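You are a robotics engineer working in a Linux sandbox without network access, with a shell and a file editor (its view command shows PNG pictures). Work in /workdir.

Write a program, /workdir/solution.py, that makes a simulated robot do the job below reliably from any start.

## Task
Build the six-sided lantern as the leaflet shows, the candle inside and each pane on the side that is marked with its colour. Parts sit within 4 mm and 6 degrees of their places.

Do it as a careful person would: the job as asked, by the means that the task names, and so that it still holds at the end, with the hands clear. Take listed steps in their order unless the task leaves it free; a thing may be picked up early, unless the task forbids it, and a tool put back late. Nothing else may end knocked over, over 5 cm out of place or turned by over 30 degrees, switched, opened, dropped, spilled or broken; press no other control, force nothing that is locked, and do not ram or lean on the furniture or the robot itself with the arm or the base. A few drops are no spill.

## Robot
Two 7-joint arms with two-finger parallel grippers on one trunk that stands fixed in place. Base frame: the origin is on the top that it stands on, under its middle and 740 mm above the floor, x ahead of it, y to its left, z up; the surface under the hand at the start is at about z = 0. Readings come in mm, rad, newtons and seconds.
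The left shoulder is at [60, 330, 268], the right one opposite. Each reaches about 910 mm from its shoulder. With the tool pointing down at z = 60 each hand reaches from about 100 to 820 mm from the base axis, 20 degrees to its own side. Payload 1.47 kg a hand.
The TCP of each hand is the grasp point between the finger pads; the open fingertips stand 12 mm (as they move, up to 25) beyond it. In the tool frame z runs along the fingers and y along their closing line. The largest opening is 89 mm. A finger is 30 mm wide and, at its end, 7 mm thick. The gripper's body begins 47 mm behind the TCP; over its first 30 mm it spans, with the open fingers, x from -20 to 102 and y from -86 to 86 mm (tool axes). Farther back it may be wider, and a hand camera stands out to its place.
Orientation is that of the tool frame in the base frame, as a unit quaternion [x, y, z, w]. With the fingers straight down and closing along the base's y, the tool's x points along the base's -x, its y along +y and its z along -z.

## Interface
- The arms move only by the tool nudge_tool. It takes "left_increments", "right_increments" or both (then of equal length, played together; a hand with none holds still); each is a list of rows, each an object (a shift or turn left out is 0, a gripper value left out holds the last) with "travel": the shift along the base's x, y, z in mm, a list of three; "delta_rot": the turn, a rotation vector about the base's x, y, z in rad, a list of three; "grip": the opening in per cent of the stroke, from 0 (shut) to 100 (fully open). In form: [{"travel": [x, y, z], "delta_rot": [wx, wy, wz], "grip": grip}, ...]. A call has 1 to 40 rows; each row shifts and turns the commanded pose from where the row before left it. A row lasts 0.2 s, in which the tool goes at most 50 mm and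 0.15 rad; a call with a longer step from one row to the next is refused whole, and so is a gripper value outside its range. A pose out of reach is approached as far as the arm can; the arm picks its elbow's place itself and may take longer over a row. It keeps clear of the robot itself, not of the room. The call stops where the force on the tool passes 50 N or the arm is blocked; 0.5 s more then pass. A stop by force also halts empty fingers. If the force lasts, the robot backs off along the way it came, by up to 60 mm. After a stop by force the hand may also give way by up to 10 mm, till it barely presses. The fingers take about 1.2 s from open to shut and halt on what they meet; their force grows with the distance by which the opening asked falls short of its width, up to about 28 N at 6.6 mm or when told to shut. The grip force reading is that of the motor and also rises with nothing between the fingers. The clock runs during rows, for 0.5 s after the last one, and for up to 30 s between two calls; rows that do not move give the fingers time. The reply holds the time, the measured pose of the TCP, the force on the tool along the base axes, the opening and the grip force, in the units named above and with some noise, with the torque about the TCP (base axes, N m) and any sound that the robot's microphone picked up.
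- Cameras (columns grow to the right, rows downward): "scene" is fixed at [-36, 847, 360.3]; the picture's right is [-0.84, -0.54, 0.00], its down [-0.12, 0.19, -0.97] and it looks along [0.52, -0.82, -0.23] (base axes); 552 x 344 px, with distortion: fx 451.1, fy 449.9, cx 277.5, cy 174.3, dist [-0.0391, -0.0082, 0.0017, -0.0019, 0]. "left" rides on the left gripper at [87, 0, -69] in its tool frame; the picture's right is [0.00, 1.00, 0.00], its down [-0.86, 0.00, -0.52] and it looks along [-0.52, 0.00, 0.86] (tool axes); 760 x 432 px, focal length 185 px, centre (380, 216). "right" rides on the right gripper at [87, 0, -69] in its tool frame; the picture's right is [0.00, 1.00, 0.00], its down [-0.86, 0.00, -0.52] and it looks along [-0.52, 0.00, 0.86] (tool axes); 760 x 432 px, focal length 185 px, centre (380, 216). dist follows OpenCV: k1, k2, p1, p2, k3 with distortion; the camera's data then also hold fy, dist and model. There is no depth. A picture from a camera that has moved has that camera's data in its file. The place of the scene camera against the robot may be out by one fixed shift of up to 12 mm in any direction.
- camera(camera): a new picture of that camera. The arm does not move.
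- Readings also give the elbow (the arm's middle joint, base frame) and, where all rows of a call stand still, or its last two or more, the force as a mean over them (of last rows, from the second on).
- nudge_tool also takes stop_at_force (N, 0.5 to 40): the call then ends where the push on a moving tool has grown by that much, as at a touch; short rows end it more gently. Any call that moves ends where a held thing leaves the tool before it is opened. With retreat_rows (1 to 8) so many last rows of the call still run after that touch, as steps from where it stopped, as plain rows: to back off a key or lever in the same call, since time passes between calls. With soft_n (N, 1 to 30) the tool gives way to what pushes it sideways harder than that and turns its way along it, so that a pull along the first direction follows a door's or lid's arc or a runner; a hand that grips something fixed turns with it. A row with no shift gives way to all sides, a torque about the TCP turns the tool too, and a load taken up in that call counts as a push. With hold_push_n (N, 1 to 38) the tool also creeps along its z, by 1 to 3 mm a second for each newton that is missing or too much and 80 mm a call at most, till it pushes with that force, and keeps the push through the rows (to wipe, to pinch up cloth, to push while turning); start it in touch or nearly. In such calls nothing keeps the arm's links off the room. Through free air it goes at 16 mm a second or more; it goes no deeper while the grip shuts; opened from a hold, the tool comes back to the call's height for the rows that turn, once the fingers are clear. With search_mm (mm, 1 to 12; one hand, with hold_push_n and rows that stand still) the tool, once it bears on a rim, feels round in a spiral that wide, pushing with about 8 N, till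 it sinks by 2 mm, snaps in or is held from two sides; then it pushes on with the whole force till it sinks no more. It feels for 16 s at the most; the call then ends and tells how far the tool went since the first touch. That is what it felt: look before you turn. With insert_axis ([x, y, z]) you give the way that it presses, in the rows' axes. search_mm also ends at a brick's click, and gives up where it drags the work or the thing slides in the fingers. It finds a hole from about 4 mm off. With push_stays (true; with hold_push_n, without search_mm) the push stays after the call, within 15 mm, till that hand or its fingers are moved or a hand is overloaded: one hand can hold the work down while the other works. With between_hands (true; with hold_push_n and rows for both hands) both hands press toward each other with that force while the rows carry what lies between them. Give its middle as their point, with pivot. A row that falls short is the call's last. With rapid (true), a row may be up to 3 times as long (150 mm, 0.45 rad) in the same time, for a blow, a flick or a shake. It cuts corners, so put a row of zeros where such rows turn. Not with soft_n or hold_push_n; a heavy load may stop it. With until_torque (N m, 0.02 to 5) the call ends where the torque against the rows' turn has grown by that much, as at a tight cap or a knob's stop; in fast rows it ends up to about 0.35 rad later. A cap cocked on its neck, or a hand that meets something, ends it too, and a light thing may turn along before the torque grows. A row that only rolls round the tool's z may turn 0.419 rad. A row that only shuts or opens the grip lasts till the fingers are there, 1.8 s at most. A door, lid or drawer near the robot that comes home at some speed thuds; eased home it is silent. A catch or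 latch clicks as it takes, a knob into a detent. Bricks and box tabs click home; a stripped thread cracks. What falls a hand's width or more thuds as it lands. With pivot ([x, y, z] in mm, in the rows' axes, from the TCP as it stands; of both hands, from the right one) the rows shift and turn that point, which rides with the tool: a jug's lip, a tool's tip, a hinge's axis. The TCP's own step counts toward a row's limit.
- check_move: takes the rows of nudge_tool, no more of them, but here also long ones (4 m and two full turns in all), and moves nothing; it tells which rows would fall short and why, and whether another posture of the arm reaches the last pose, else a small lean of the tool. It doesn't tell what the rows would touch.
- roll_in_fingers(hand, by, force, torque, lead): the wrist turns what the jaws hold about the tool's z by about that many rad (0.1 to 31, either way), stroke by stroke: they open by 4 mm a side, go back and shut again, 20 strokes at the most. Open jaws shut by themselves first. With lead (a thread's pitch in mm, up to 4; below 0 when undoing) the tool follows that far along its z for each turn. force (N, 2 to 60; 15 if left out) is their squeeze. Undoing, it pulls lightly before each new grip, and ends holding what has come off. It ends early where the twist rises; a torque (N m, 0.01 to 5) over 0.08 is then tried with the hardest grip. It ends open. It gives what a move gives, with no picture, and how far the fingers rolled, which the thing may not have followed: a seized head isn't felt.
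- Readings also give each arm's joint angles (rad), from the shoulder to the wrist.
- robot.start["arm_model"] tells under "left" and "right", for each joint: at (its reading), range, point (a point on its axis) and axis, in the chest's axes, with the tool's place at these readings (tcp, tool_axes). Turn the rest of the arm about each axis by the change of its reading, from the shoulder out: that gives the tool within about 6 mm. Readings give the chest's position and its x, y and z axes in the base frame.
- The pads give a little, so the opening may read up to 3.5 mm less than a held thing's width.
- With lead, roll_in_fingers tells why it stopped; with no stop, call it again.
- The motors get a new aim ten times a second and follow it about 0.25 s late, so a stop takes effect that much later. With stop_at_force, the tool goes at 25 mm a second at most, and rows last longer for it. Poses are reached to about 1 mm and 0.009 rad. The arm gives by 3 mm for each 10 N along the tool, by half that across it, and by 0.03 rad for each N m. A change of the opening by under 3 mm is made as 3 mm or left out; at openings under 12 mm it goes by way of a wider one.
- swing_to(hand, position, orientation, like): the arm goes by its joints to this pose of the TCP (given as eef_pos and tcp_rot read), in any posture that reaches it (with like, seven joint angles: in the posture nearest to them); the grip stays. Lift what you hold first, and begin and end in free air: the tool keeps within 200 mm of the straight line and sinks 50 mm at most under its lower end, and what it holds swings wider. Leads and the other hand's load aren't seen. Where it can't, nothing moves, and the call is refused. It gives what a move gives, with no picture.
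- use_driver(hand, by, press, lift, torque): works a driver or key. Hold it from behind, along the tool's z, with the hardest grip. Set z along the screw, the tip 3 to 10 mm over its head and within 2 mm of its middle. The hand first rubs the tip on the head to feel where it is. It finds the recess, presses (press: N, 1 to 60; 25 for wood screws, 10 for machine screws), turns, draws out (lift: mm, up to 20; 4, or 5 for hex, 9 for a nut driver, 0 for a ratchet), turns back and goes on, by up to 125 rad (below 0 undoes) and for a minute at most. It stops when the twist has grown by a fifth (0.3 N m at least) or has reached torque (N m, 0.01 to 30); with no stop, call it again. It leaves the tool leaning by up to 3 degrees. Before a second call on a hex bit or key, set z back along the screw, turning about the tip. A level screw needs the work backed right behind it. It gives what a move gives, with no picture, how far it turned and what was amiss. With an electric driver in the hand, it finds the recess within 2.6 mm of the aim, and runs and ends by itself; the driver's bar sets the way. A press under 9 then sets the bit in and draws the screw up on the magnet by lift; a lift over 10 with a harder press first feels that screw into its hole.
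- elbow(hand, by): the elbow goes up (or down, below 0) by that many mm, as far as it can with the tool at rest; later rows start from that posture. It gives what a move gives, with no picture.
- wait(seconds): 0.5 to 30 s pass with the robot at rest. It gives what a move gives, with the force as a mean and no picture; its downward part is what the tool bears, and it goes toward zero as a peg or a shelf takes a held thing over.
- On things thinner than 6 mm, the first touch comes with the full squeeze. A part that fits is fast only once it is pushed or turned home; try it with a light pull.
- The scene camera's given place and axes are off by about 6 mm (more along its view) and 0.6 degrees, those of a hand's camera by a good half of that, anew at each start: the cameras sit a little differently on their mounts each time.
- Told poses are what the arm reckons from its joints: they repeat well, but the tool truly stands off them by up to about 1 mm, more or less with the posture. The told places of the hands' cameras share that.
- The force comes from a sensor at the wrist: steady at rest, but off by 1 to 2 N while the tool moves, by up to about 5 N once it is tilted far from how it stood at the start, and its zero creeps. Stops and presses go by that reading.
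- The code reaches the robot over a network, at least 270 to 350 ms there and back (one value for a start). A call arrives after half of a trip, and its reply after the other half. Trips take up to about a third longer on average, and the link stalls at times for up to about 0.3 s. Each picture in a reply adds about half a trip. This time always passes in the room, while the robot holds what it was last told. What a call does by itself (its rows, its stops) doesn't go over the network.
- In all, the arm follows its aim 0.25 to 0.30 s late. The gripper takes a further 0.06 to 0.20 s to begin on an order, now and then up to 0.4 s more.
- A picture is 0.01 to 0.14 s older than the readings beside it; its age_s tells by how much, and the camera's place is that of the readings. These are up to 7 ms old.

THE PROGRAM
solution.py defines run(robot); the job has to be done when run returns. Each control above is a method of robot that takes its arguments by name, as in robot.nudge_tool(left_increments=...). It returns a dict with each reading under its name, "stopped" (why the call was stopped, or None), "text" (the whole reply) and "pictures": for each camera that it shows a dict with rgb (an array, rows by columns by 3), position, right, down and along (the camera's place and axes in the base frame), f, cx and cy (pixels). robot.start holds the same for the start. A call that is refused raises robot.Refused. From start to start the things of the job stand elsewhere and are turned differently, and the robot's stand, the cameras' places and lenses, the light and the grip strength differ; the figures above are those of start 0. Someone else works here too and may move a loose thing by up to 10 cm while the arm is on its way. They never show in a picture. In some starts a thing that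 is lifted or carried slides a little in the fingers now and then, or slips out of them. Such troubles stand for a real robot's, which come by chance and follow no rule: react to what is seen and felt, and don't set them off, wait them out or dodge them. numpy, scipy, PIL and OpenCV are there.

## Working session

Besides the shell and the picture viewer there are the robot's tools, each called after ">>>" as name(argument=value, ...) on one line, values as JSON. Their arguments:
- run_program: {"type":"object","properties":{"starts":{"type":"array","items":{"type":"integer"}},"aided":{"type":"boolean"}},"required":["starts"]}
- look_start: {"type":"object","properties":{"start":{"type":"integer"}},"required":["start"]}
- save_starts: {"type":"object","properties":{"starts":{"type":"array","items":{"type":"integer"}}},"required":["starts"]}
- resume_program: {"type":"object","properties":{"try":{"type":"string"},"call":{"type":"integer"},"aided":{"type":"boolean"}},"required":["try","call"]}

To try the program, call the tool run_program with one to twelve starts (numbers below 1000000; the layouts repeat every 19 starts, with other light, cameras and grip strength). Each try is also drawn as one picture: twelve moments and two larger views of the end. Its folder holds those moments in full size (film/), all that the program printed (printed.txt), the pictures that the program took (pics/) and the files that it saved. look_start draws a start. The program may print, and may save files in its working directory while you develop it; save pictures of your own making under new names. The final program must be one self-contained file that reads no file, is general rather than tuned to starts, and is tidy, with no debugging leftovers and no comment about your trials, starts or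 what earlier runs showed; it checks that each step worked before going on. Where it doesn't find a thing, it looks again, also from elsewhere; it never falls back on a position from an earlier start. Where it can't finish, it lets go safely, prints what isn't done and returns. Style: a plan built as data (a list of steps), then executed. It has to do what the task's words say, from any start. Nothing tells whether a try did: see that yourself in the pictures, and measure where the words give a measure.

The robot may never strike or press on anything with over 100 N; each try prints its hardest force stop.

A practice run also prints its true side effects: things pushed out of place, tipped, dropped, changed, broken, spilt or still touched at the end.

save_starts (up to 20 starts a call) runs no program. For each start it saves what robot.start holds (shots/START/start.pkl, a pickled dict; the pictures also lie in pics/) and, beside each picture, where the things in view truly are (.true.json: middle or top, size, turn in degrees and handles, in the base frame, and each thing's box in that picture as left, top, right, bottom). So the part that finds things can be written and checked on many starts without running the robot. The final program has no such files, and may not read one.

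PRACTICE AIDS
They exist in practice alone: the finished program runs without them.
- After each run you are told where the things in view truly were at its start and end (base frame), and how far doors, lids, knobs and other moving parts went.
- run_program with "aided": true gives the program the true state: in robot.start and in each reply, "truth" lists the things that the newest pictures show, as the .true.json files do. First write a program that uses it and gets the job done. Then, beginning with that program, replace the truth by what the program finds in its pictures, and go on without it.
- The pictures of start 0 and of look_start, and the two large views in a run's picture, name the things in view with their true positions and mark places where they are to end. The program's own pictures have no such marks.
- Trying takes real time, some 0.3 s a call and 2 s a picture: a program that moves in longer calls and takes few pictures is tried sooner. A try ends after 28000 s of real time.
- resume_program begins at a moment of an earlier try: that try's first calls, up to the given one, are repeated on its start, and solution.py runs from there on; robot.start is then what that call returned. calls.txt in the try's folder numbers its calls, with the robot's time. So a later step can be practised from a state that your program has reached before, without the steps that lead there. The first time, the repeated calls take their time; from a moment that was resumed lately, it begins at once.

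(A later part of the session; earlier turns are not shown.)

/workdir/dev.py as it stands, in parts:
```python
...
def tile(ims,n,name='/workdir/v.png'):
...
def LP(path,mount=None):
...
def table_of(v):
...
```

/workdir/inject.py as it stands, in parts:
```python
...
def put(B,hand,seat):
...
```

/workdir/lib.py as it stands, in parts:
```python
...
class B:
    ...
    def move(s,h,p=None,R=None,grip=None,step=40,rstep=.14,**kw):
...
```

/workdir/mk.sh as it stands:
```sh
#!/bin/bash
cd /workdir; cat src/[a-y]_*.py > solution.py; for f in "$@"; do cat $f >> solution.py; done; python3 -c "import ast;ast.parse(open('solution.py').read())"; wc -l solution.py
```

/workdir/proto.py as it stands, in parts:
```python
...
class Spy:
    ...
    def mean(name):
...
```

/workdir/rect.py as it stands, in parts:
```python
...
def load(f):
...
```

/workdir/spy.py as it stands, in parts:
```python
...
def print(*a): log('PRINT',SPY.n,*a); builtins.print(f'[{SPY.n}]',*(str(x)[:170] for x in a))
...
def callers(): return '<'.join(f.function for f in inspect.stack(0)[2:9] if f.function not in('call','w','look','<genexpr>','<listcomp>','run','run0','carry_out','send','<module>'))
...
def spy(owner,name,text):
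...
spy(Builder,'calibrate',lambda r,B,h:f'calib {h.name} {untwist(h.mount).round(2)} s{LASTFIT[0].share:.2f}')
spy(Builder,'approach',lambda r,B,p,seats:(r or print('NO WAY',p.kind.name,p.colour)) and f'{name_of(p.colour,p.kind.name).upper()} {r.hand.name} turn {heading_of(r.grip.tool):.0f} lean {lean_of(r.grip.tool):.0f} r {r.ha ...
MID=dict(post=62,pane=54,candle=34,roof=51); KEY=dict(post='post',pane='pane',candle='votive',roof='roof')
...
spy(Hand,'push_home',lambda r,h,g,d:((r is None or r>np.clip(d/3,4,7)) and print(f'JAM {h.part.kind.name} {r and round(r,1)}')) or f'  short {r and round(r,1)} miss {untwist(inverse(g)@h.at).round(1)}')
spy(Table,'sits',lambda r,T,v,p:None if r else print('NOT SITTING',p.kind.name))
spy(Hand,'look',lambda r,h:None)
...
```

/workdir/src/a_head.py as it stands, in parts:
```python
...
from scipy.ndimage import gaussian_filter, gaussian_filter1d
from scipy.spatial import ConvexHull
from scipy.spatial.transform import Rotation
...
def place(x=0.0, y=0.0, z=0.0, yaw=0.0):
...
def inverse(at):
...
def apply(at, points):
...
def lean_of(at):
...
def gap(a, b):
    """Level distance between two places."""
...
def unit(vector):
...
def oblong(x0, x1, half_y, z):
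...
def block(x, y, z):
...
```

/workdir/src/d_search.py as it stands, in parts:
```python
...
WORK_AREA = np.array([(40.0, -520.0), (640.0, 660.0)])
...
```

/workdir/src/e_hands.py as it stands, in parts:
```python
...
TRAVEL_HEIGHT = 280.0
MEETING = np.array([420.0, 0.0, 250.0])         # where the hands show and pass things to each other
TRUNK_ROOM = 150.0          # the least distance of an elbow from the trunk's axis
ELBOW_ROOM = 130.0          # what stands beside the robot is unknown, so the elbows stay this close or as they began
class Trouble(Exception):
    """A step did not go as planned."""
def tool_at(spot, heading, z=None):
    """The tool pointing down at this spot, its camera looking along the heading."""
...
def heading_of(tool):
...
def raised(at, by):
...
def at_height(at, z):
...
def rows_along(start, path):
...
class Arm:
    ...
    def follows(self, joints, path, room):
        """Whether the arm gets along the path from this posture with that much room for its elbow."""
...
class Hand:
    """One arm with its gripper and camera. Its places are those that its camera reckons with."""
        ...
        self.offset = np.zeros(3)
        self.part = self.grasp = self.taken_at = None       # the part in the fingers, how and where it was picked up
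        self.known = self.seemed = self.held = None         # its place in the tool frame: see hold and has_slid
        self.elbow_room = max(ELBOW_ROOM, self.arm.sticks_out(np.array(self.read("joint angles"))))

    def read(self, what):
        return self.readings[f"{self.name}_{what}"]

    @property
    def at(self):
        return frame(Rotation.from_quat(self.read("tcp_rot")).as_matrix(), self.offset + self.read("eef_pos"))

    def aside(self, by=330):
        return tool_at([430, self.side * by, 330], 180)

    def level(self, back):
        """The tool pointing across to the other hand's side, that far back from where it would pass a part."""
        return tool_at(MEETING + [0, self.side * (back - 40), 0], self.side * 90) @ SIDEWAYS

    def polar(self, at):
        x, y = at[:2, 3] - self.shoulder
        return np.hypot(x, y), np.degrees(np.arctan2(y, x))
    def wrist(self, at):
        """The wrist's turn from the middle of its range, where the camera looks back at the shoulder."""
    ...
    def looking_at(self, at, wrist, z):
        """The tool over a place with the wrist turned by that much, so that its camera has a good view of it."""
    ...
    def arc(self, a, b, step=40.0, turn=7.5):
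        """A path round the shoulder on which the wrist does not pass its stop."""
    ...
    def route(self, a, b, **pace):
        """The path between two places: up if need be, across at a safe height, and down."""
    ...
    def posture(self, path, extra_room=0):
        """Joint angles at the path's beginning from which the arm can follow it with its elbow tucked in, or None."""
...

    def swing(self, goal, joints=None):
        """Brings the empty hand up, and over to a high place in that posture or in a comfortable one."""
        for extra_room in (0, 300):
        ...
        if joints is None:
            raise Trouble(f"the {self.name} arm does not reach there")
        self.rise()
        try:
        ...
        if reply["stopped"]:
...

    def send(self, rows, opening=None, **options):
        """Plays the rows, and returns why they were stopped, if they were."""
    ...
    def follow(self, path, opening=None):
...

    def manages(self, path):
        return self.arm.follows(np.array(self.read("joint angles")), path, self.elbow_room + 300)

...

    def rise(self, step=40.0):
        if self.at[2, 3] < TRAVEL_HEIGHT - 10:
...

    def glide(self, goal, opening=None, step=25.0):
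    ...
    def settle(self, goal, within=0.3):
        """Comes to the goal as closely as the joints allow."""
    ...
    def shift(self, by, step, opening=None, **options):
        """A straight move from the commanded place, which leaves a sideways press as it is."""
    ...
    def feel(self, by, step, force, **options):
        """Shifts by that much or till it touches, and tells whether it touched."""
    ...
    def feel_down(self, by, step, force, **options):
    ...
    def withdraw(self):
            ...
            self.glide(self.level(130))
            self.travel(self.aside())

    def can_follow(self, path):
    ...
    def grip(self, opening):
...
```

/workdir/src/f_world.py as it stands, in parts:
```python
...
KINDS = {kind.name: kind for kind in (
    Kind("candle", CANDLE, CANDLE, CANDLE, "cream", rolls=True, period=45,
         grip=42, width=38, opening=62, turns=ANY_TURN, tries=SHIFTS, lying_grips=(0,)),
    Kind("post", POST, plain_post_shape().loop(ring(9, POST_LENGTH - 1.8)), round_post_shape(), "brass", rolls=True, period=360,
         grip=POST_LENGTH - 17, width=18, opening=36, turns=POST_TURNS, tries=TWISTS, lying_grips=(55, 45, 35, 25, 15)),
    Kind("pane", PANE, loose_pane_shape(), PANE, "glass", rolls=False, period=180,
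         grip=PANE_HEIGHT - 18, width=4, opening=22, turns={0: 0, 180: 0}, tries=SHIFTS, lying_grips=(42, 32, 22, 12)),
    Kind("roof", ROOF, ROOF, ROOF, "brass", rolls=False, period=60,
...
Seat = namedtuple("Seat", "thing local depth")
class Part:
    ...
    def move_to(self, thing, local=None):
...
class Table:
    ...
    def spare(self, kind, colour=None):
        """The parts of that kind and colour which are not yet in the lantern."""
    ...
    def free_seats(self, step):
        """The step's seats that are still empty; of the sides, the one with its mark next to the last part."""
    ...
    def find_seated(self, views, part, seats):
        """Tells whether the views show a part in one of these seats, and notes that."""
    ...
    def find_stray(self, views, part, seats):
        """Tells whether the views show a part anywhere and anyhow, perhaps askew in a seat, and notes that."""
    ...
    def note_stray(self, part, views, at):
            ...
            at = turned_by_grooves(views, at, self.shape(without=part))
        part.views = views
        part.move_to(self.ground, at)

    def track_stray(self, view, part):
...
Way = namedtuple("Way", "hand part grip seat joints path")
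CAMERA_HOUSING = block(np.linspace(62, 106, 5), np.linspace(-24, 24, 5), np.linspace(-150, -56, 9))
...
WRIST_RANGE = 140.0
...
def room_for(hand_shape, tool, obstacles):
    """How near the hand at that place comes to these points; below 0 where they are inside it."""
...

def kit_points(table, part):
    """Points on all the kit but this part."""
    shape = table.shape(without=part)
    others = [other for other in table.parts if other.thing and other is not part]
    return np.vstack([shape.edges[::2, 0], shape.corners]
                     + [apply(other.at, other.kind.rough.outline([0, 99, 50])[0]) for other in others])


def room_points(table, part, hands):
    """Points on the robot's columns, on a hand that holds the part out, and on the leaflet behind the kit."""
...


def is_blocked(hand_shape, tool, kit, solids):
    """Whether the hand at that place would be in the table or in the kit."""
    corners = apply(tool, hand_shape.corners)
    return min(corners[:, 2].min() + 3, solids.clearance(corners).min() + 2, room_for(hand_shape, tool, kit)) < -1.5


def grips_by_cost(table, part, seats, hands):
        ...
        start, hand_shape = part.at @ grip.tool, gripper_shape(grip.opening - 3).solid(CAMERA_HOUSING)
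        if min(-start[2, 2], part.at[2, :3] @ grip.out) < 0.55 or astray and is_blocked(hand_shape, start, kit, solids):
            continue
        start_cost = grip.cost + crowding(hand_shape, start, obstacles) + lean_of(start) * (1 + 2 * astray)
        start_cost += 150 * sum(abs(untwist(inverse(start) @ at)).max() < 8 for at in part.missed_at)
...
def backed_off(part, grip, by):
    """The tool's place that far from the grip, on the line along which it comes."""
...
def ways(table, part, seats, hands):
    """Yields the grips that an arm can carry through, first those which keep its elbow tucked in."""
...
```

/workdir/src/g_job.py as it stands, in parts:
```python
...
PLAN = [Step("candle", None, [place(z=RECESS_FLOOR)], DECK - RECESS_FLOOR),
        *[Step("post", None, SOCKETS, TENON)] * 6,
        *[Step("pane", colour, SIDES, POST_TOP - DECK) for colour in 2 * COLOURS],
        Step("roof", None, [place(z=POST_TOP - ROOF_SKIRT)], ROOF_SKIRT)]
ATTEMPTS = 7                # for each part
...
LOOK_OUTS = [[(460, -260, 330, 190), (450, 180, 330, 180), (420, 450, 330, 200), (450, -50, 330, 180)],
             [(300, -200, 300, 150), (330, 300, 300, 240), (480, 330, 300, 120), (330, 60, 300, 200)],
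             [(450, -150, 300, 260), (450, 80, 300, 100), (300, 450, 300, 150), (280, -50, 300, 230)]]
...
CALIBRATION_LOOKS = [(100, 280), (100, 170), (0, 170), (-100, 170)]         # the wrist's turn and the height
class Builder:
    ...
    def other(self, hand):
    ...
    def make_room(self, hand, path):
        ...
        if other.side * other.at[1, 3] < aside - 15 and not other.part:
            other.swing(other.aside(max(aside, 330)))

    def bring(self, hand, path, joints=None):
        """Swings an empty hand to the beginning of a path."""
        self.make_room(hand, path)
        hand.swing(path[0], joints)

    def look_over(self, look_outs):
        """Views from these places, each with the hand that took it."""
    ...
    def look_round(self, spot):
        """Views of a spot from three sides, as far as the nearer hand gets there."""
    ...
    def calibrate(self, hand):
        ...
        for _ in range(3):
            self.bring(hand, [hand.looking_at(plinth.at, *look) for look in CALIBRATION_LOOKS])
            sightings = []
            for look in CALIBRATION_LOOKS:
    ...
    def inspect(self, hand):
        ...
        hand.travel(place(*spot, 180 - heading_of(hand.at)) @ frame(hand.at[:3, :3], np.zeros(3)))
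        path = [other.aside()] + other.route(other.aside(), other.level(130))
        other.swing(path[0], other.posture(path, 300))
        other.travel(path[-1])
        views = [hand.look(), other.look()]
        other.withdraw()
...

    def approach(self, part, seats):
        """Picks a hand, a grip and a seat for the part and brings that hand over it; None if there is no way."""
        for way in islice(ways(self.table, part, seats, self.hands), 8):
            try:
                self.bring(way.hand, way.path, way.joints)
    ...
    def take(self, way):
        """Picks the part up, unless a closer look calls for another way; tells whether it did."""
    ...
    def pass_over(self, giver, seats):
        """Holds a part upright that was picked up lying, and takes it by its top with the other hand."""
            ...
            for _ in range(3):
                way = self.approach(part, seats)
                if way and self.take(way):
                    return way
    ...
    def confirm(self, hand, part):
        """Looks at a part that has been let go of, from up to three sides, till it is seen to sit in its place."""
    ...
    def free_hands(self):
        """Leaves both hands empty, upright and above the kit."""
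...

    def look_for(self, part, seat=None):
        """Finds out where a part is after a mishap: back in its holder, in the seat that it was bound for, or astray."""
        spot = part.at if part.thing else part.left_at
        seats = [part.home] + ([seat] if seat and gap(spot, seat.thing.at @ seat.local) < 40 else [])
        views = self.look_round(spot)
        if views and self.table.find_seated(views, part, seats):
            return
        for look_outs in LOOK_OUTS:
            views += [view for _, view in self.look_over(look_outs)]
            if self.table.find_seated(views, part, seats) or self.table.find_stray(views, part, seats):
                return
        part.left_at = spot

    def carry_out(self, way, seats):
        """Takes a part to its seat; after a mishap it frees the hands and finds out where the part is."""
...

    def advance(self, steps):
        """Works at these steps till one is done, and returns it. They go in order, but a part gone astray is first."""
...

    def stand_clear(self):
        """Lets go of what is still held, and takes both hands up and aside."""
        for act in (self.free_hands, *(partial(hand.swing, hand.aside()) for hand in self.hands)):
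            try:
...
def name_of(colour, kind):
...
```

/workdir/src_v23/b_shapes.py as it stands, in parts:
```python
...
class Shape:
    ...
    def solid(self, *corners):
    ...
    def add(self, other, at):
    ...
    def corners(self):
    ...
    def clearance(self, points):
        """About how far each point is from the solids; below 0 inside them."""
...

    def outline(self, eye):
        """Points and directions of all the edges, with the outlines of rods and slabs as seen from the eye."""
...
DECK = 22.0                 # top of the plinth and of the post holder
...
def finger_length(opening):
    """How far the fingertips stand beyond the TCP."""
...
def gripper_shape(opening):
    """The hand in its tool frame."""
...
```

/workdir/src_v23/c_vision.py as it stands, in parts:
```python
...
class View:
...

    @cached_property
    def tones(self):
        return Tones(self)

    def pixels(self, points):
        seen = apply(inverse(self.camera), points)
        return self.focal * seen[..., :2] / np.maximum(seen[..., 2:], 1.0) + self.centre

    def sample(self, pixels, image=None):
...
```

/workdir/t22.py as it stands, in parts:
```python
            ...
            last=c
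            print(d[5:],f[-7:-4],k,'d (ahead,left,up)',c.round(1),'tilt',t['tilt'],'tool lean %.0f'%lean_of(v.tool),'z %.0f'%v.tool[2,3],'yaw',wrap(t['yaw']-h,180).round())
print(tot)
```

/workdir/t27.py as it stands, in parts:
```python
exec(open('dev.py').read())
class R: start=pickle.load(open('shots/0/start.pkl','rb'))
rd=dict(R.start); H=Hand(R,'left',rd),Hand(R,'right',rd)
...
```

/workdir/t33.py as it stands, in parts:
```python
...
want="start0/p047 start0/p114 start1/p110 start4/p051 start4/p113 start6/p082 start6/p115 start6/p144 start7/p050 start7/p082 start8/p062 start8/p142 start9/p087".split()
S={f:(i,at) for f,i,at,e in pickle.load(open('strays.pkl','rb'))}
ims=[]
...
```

View /workdir/v.png

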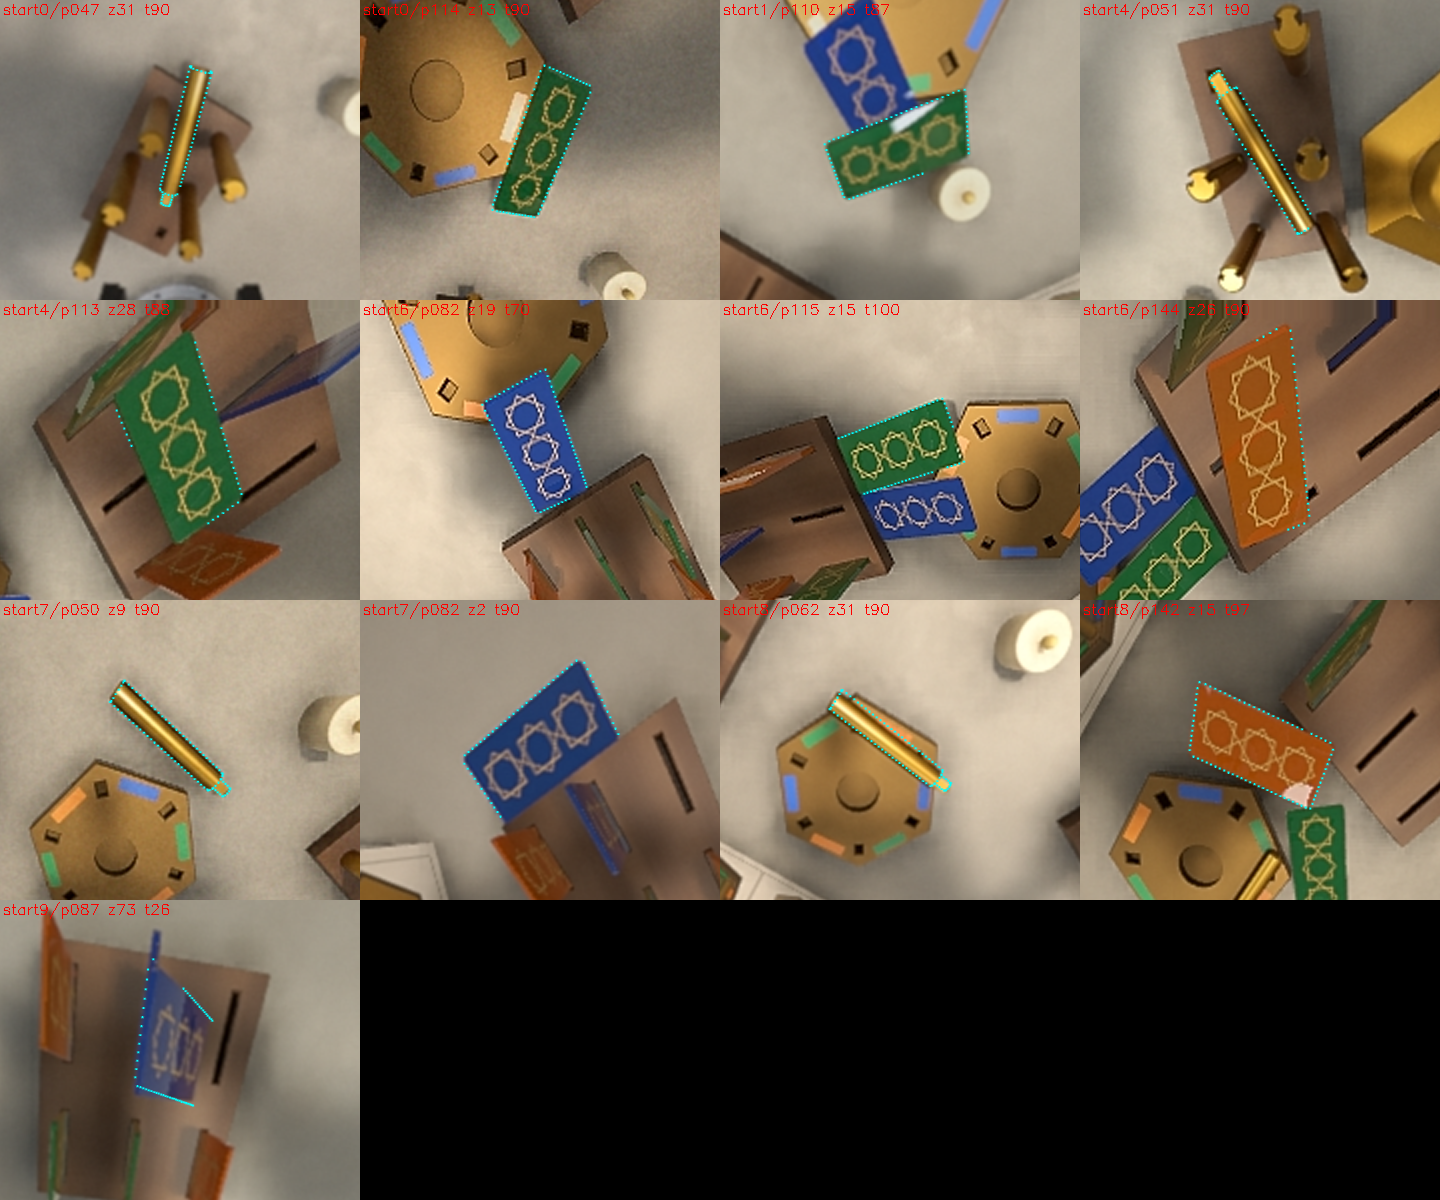

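```bash
cd /workdir && cat > ed.py <<'E'
def sub(path, old, new, count=1):
    s=open(path).read(); assert s.count(old)>=1, (path, old[:60]); open(path,'w').write(s.replace(old,new,count))
def cut(path, a, b, new):
    s=open(path).read(); i=s.index(a); j=s.index(b,i) if b else len(s); open(path,'w').write(s[:i]+new+s[j:])
A,B,C,D,E,F,G=('src/%s.py'%n for n in 'a_head b_shapes c_vision d_search e_hands f_world g_job'.split())
E
python3 - <<'E'
exec(open('/workdir/ed.py').read())
# shapes: points that fill a shape
sub(B,'''    def outline(self, eye):''','''    @cached_property
    def filling(self):
        """Points all through the solids."""
        low, high = self.corners.min(0), self.corners.max(0)
        points = block(*(np.linspace(a, b, 3 + int((b - a) / 8)) for a, b in zip(low, high)))
        return points[self.clearance(points) < 0.5]

    def outline(self, eye):''')
# hands
sub(E,'''TRUNK_ROOM = 150.0 ''','''EXTRA_ROOMS = (0, 60, 300)  # what an elbow may stick out beyond its room, if there is no other way
TRUNK_ROOM = 150.0 ''')
cut(E,'    def swing(','        self.rise()','''    def swing(self, path, joints=None):
        """Brings the hand up, and over to the high place where a path begins, in a posture that suits that path."""
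        goal = path[0]
        for extra_room in EXTRA_ROOMS:
            joints = self.posture(path, extra_room) if joints is None else joints
        if joints is None:
            raise Trouble(f"the {self.name} arm does not reach there")
''')
cut(E,'    def manages(','    def rise(','''    def manages(self, path, extra_room):
        return self.arm.follows(np.array(self.read("joint angles")), path, self.elbow_room + extra_room + 15)

    def travel(self, goal):
        """Goes to the goal by a safe way, changing the arm's posture first if that keeps the elbow tucked in."""
        path = self.arc(self.at, goal, 25) if gap(self.at, goal) < 25 else self.route(self.at, goal)
        high = at_height(self.at, max(self.at[2, 3], TRAVEL_HEIGHT + 50))
        for extra_room in EXTRA_ROOMS:
            if self.manages(path, extra_room):
                return self.follow(path)
            joints = self.posture([high] + self.route(high, goal), extra_room)
            if joints is not None:
                self.glide(high)
                self.swing([high], joints)
                return self.follow(self.route(self.at, goal))
        raise Trouble(f"the {self.name} arm cannot get there with this grip")

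''')
sub(E,'''            self.travel(self.aside())
''','''            path = self.arc(self.at, self.aside())
            if self.manages(path, 0):
                self.follow(path)
            else:
                self.swing(path[-1:])
''')
sub(G,'other.swing(other.aside(max(aside, 330)))','other.swing([other.aside(max(aside, 330))])')
sub(G,'hand.swing(path[0], joints)','hand.swing(path, joints)')
sub(G,'''        path = [other.aside()] + other.route(other.aside(), other.level(130))
        other.swing(path[0], other.posture(path, 300))
        other.travel(path[-1])
''','''        path = [other.aside()] + other.arc(other.aside(), other.level(130))
        other.swing(path)
        other.follow(path)
''')
sub(G,'partial(hand.swing, hand.aside())','partial(hand.swing, [hand.aside()])')
sub(G,'''            self.bring(hand, [hand.looking_at(plinth.at, *look) for look in CALIBRATION_LOOKS])
''','''            self.bring(hand, [hand.looking_at(plinth.at, *look) for look in CALIBRATION_LOOKS])
''')
# grips
cut(F,'def kit_points(','def room_points(','''def kit_points(table, part):
    """Points on all the kit but this part."""
    shape = table.shape(without=part)
    others = [other for other in table.parts if other.thing and other is not part]
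    return np.vstack([shape.edges[::2, 0], shape.corners] + [apply(other.at, other.kind.rough.filling) for other in others])


''')
sub(F,'''    corners = apply(tool, hand_shape.corners)
    return min(corners[:, 2].min() + 3, solids.clearance(corners).min() + 2, room_for(hand_shape, tool, kit)) < -1.5
''','''    corners = apply(tool, hand_shape.corners)
    return min(corners[:, 2].min(), solids.clearance(corners).min(), room_for(hand_shape, tool, kit)) < -1.5
''')
sub(F,'''        if min(-start[2, 2], part.at[2, :3] @ grip.out) < 0.55 or astray and is_blocked(hand_shape, start, kit, solids):
            continue
''','''        if min(-start[2, 2], part.at[2, :3] @ grip.out) < 0.55:
            continue
        if astray and any(is_blocked(hand_shape, backed_off(part, grip, by), kit, solids) for by in (2, 20, 45)):
            continue
''')
sub(F,'''        part.views = views
        part.move_to(self.ground, at)
''','''        part.views, points, others = views, part.kind.rough.filling, self.shape(without=part)
        lifted = [raised(at, by) for by in np.arange(0, 6, 0.5)]
        sunk = [-min(others.clearance(apply(at, points)).min(), apply(at, points)[:, 2].min(), 0) for at in lifted]
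        part.move_to(self.ground, lifted[np.argmin(sunk + 0.1 * np.arange(len(sunk)))])
''')
s=open(F).read()
s+='''

def level_room(points, obstacles):
    """How much room these points have on average, seen from above."""
    return np.minimum(cKDTree(obstacles[:, :2]).query(points[:, :2])[0], 45).mean()


def shoves(table, part, hands):
    """Yields ways to shove a part that cannot be gripped to where it has more room, the most promising first."""
    body, solids, kit = apply(part.at, part.kind.rough.filling), table.shape(without=part), kit_points(table, part)
    obstacles, middle = np.vstack([kit, room_points(table, part, hands)]), body.mean(0)
    finger, found = gripper_shape(0).solid(CAMERA_HOUSING), []
    least = min(solids.clearance(body).min(), 0) - 2
    for bearing, length in product(range(0, 360, 15), (45, 75, 110)):
        along = place(yaw=bearing)[:3, 0]
        if any(solids.clearance(body + by * along).min() < least for by in range(15, length + 1, 15)):
            continue
        gain = level_room(body + length * along, obstacles) - 0.05 * length
        if not (WORK_AREA[0] + 90 < middle[:2] + length * along[:2]).all():
            continue
        for tip, aside, turn in product({1, DECK + 3, max(1, middle[2] - 10)}, (0, -12, 12), range(0, 360, 90)):
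            ahead = apply(inverse(place(*middle[:2], tip, bearing) @ place(y=aside)), body)
            ahead = ahead[(abs(ahead[:, 1]) < 10) & (ahead[:, 2] > 1)]
            if len(ahead):
                spot = apply(place(*middle[:2], tip, bearing), [ahead[:, 0].min() - 26, aside, finger_length(0)])
                line = [tool_at(spot + by * along, bearing + turn) for by in np.linspace(0, length + 15, 6)]
                found.append((0.1 * abs(aside) + 0.03 * abs(tip - middle[2]) - gain, line))
    for _, line in sorted(found, key=lambda one: one[0]):
        if room_for(finger, line[0], body) > 3 and not any(is_blocked(finger, at, obstacles, solids) for at in line):
            path = [at_height(line[0], TRAVEL_HEIGHT), *line, at_height(line[-1], TRAVEL_HEIGHT)]
            for hand in sorted(hands, key=lambda hand: abs(hand.polar(line[0])[0] - 380)):
                joints = hand.posture(path) if abs(hand.wrist(line[0])) < WRIST_RANGE else None
                if joints is not None:
                    yield Way(hand, part, None, None, joints, path)
'''
open(F,'w').write(s)
sub(A,'import ConvexHull','import ConvexHull, cKDTree')
sub(G,'''    def approach(self, part, seats):
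        """Picks a hand, a grip and a seat for the part and brings that hand over it; None if there is no way."""
        for way in islice(ways(self.table, part, seats, self.hands), 8):
''','''    def approach(self, options):
        """Brings a hand to the beginning of the first of these ways that is open, and returns that way or None."""
        for way in islice(options, 8):
''')
sub(G,'''                way = self.approach(part, seats)
                if way and self.take(way):''','''                way = self.approach(ways(table, part, seats, self.hands))
                if way and self.take(way):''')
cut(G,'    def advance(','    def stand_clear(','''    def fetch(self, part, seats):
        """Takes a part to one of the seats, and finds out where it is after a mishap; tells whether there was a way."""
        way = self.approach(ways(self.table, part, seats, self.hands))
        try:
            if way and self.take(way):
                way = way if way.seat else self.pass_over(way.hand, seats)
                self.put(way.hand, way.seat)
                self.confirm(way.hand, part)
        except Trouble as trouble:
            print(f"{name_of(part.colour, part.kind.name)}: {trouble}")
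            self.free_hands()
            self.look_for(part, way.seat)
        return bool(way)

    def shove(self, part):
        """Shoves a stray part gently with shut fingers to where it has more room; tells whether there was a way."""
        way = self.approach(shoves(self.table, part, self.hands))
        if way:
            hand, start, end = way.hand, way.path[1], way.path[-2]
            hand.glide(at_height(start, 170), opening=0)
            hand.settle(at_height(start, 165), within=1.0)
            if hand.feel_down(hand.at[2, 3] - start[2, 3] + 3, 4, 4):
                hand.shift([0, 0, 1], 1)
            along = end[:3, 3] - start[:3, 3]
            hand.feel(along, 4, 4)
            hand.shift(-6 * unit(along), 3)
            hand.rise(step=15)
            self.look_for(part)
        return bool(way)

    def advance(self, steps):
        """Works at these steps till one is done, and returns it.

        They go in order, but a part gone astray comes first. If it is hemmed in on its holder, the others there do.
        """
        table = self.table
        step_of = {part: step for step in steps[::-1] for part in table.spare(step.kind, step.colour)}

        def moves(part):
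            if not part.thing:
                yield (4,), part, partial(self.look_for, part)
                return
            astray, nearness = part.thing is table.ground, min(hand.polar(part.at)[0] for hand in self.hands)
            rank = 2 * (not astray), steps.index(step_of[part]), part.failures, nearness
            yield rank, part, partial(self.fetch, part, table.free_seats(step_of[part]))
            if astray:
                yield (3 if gap(part.middle, part.home.thing.at) < 80 else 1,), part, partial(self.shove, part)

        while True:
            options = [move for part in step_of if part.failures < ATTEMPTS for move in moves(part)]
            part = next((part for _, part, act in sorted(options, key=lambda move: move[0]) if act()), None)
            if not part:
                raise Trouble(f"no {steps[0].kind} can be got into its place")
            if part.fitted:
                return step_of[part]
            part.failures += 1

''')
cut(G,'    def carry_out(','    def fetch(','')
cut(G,'    def look_for(','    def fetch(','''    def look_for(self, part, seat=None):
        """Finds out where a part is after a mishap: back in its holder, in the seat that it was bound for, or astray."""
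        spot = part.left_at = part.middle if part.thing else part.left_at
        seats = [part.home] + ([seat] if seat and gap(spot, seat.thing.at @ seat.local) < 40 else [])
        views = self.look_round(spot)
        if views and self.table.find_seated(views, part, seats):
            return True
        for look_outs in LOOK_OUTS:
            views += [view for _, view in self.look_over(look_outs)]
            if self.table.find_seated(views, part, seats) or self.table.find_stray(views, part, seats):
                break
        return True

''')
sub(F,'''    @property
    def tone(self):''','''    @property
    def middle(self):
        return self.at @ place(*self.kind.rough.filling.mean(0))

    @property
    def tone(self):''')
s=open('spy.py').read()
i=s.index("spy(Builder,'approach'"); j=s.index("MID=")
s=s[:i]+'''spy(Builder,'approach',lambda r,B,o:(r or print('NO WAY',o.__name__)) and (f'{name_of(r.part.colour,r.part.kind.name).upper()} {r.hand.name} turn {heading_of(r.grip.tool):.0f} lean {lean_of(r.grip.tool):.0f} r {r.hand.polar(r.path[0])[0]:.0f} wrist {r.hand.wrist(r.path[0]):.0f} {r.hand.wrist(r.path[-1]):.0f} cost {r.grip.cost}' if r.grip else print('SHOVE',r.hand.name,r.path[1][:3,3].round(),r.path[-2][:3,3].round())))
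spy(Hand,'swing',lambda r,h,*a:'travel' in callers() and print('REPOSTURE',h.name,callers()))
'''+s[j:]
s=s.replace("spy(Table,'sits',lambda r,T,v,p:None if r else print('NOT SITTING',p.kind.name))","spy(Table,'sits',lambda r,T,v,p:None if r else 'NOT SITTING' if 'look_for' in callers() else print('NOT SITTING',p.kind.name))")
open('spy.py','w').write(s)
E
cat > t31.py <<'E'
exec(open('dev.py').read())
import time
class R: start=pickle.load(open('shots/0/start.pkl','rb'))
rd=dict(R.start); H=Hand(R,'left',rd),Hand(R,'right',rd)
print([(k,len(KINDS[k].rough.filling)) for k in KINDS])
C=[(f,i,at) for f,i,at,err in pickle.load(open('strays.pkl','rb')) if err<8]
for s,n in ((7,408),(4,479),(0,512)):
    f=[f for f in sorted(glob.glob(f'runs/024_start{s}/p*.pkl')) if int(f[-7:-4])>=n][0]; T=table_of(LP(f)); p=T.ground.parts[0]; C.append((f,T.parts.index(p),p.at))
ims=[]
for f,i,at in C:
    v=LP(f); T=table_of(v); part=T.parts[i]; T.note_stray(part,[v],at) if part.kind.name!='post' or lean_of(at)>60 else part.move_to(T.ground,at)
    st=[s for s in PLAN if s.kind==part.kind.name and s.colour==part.colour][0]
    seats=[Seat(T.plinth,a,st.depth) for a in st.seats][:1]
    t0=time.time(); w=next(ways(T,part,seats,H),None)
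    if w: continue
    w=next(shoves(T,part,H),None)
    print(f[9:],part.kind.name,part.middle[:3,3].round(),'lean %.0f'%lean_of(at),'lift %.1f'%(part.at-at)[2,3],w and (w.hand.name,w.path[1][:3,3].round(),w.path[-2][:3,3].round()),'%.1fs'%(time.time()-t0))
    m=np.full((300,300,3),255,np.uint8); c=part.middle[:3,3]
    P=lambda p:np.int32(np.c_[150-(p[:,1]-c[1])*0.8,150-(p[:,0]-c[0])*0.8])
    for q in P(kit_points(T,part)): cv2.circle(m,tuple(q.tolist()),1,(90,90,90))
    for q in P(apply(part.at,part.kind.rough.filling)): cv2.circle(m,tuple(q.tolist()),1,(0,160,0))
    if w:
        for a,col in ((w.path[1],(0,0,255)),(w.path[-2],(255,0,0))): cv2.polylines(m,[P(apply(a,oblong(-16,16,9.5,0)))],True,col)
    cv2.putText(m,f[9:-4],(2,14),0,0.5,(0,0,255),1); ims.append(m)
tile(ims,5)
E
python3 t31.py
```

```text
[('candle', 235), ('post', 214), ('pane', 432), ('roof', 1448)]
start0/p047.pkl post [270. 210.  34.] lean 88 lift 0.0 None 0.9s
start0/p114.pkl pane [357.  39.  14.] lean 89 lift 0.5 ('left', array([399.,  64.,  50.]), array([347.,  34.,  50.])) 0.4s
start1/p110.pkl pane [318.  51.  13.] lean 86 lift 0.0 ('left', array([306., 133.,  50.]), array([306.,  43.,  50.])) 0.3s
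start1/p143.pkl pane [333. -54.   3.] lean 89 lift 2.5 ('right', array([415., -42.,  26.]), array([355., -42.,  26.])) 0.4s
start3/p174.pkl post [298. 140.  12.] lean 90 lift 0.0 ('left', array([310.,  88.,  27.]), array([310., 178.,  27.])) 0.6s
start4/p051.pkl post [311. 262.  32.] lean 88 lift 1.5 None 0.8s
start4/p113.pkl pane [ 266. -183.   27.] lean 87 lift 0.0 None 4.4s
start6/p082.pkl pane [ 354. -149.   19.] lean 70 lift 1.5 ('right', array([ 399., -175.,   34.]), array([ 291., -112.,   34.])) 0.3s
start6/p115.pkl pane [ 321. -135.   14.] lean 80 lift 2.0 ('right', array([ 361., -175.,   29.]), array([273., -86.,  29.])) 0.2s
start6/p144.pkl pane [ 305. -234.   28.] lean 89 lift 5.5 ('right', array([ 246., -254.,   50.]), array([ 354., -192.,   50.])) 1.3s
start7/p050.pkl post [311. -71.   9.] lean 90 lift 0.0 ('left', array([345.,  12.,  26.]), array([315., -40.,  26.])) 0.5s
start7/p082.pkl pane [ 455. -384.    4.] lean 90 lift 0.0 ('right', array([ 386., -424.,   26.]), array([ 438., -394.,   26.])) 0.6s
start8/p142.pkl pane [375.  25.  17.] lean 81 lift 1.0 ('right', array([289.,  25.,  32.]), array([349.,  25.,  32.])) 0.2s
start9/p087.pkl pane [ 361. -240.   70.] lean 30 lift 0.5 ('right', array([ 363., -293.,   85.]), array([ 347., -235.,   85.])) 1.2s
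start7/p408.pkl pane [ 393. -249.   67.] lean 36 lift 0.0 ('right', array([ 419., -294.,   82.]), array([ 374., -216.,   82.])) 0.8s
start4/p479.pkl pane [347. -32.  78.] lean 8 lift 0.5 None 0.3s
start0/p512.pkl pane [ 427. -127.   27.] lean 89 lift 0.0 None 0.5s
```

View /workdir/v.png

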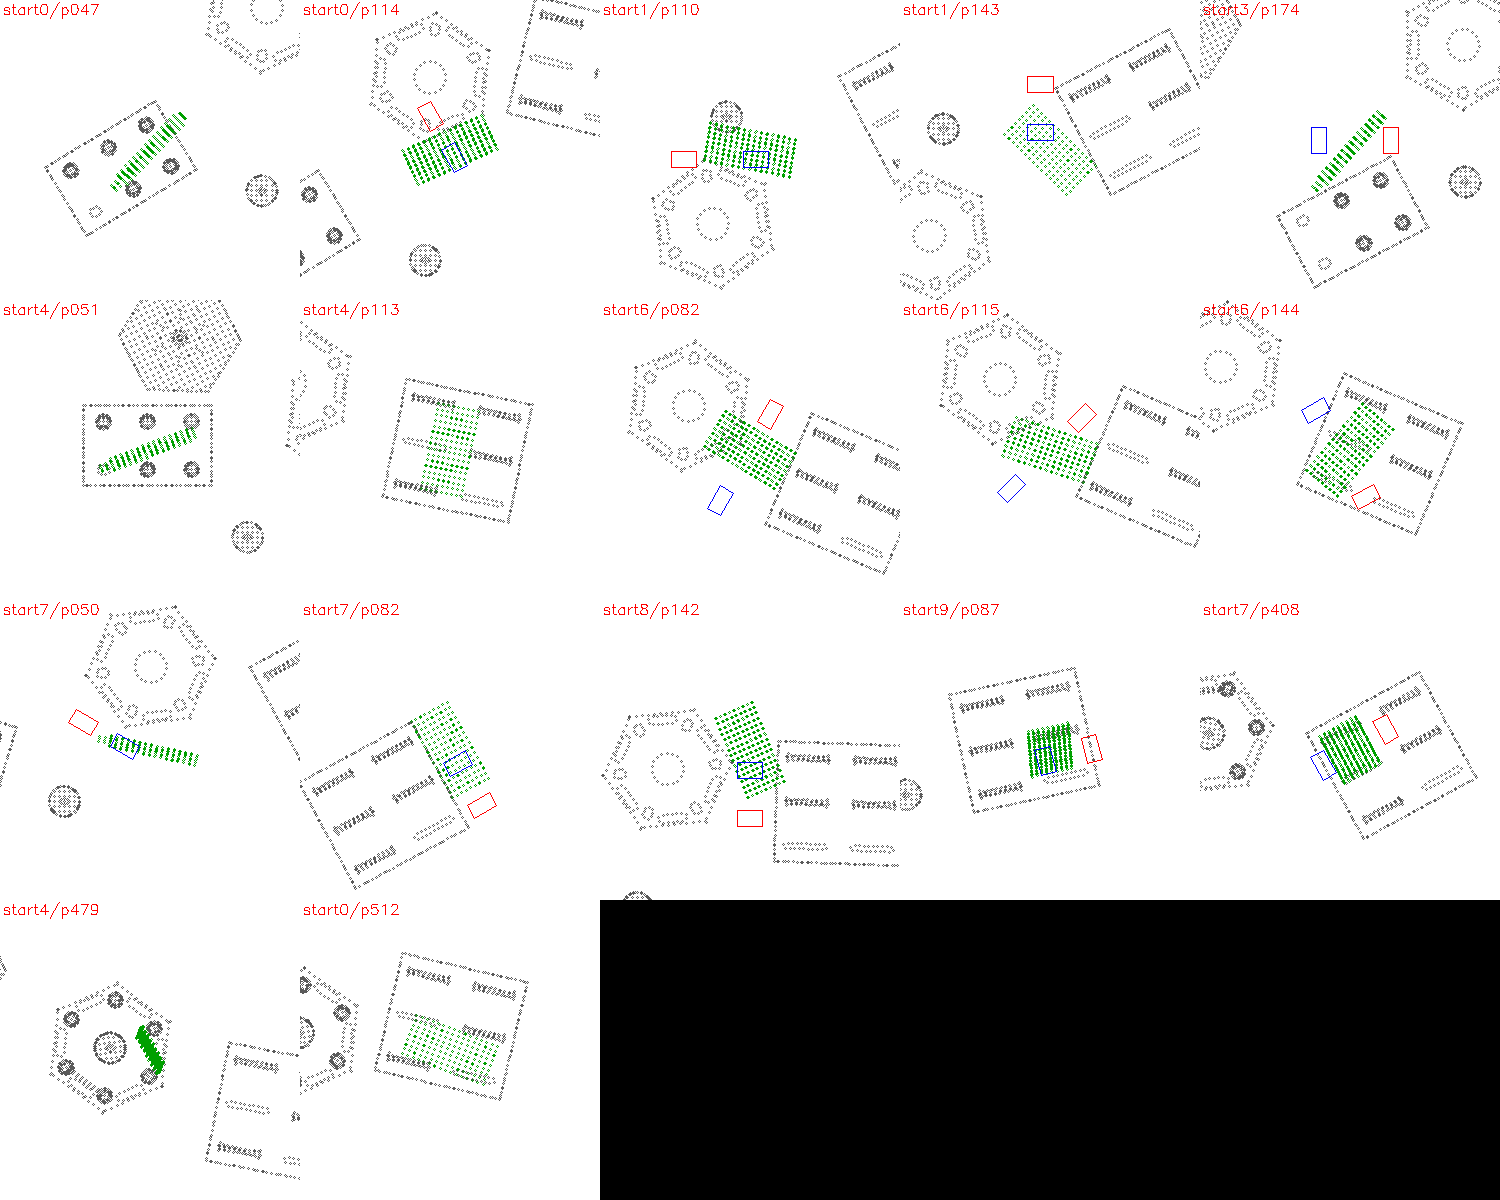

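```bash
cd /workdir && python3 - <<'E'
exec(open('/workdir/ed.py').read())
sub(F,'lying_grips=(42, 32, 22, 12)','lying_grips=(42, 32, 22, 12, 54)')
E
cat > inject.py <<'E'

# ======== development faults
put0=Builder.put; DONE=set(); PICK={}
def put(B,hand,seat):
    n=sum(p.fitted for p in B.table.parts)
    if not PICK:
        rng=np.random.default_rng(int(abs(B.table.plinth.at[0,3])*1000))
        PICK.update(rng=rng,drops={int(rng.integers(1,7)),int(rng.integers(7,10)),int(rng.integers(10,13)),int(rng.choice([0,13,rng.integers(1,7)]))})
    if n not in DONE and seat.thing is B.table.plinth:
        DONE.add(n); rng=PICK['rng']
        if n in PICK['drops']:
            end=at_height(seat.thing.at@seat.local@inverse(hand.held),280)
            path=hand.arc(hand.at,end); u=rng.uniform(-0.2,1.1); k=max(0,int(min(u,1)*len(path))-2)
            rows=rows_along(hand.at,path); still=[{"travel":[0,0,0]}]
            hand.send(rows[:k]+[dict(r,grip=min(100,(hand.grasp.width+14)/0.89)) for r in (rows[k:k+4] if u>0 else still*3)])
            hand.grip(hand.grasp.opening)
            raise Trouble('INJECTED DROP u %.2f'%u)
    return put0(B,hand,seat)
Builder.put=put
E
./mk.sh inject.py spy.py
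```

```text
1881 solution.py
```

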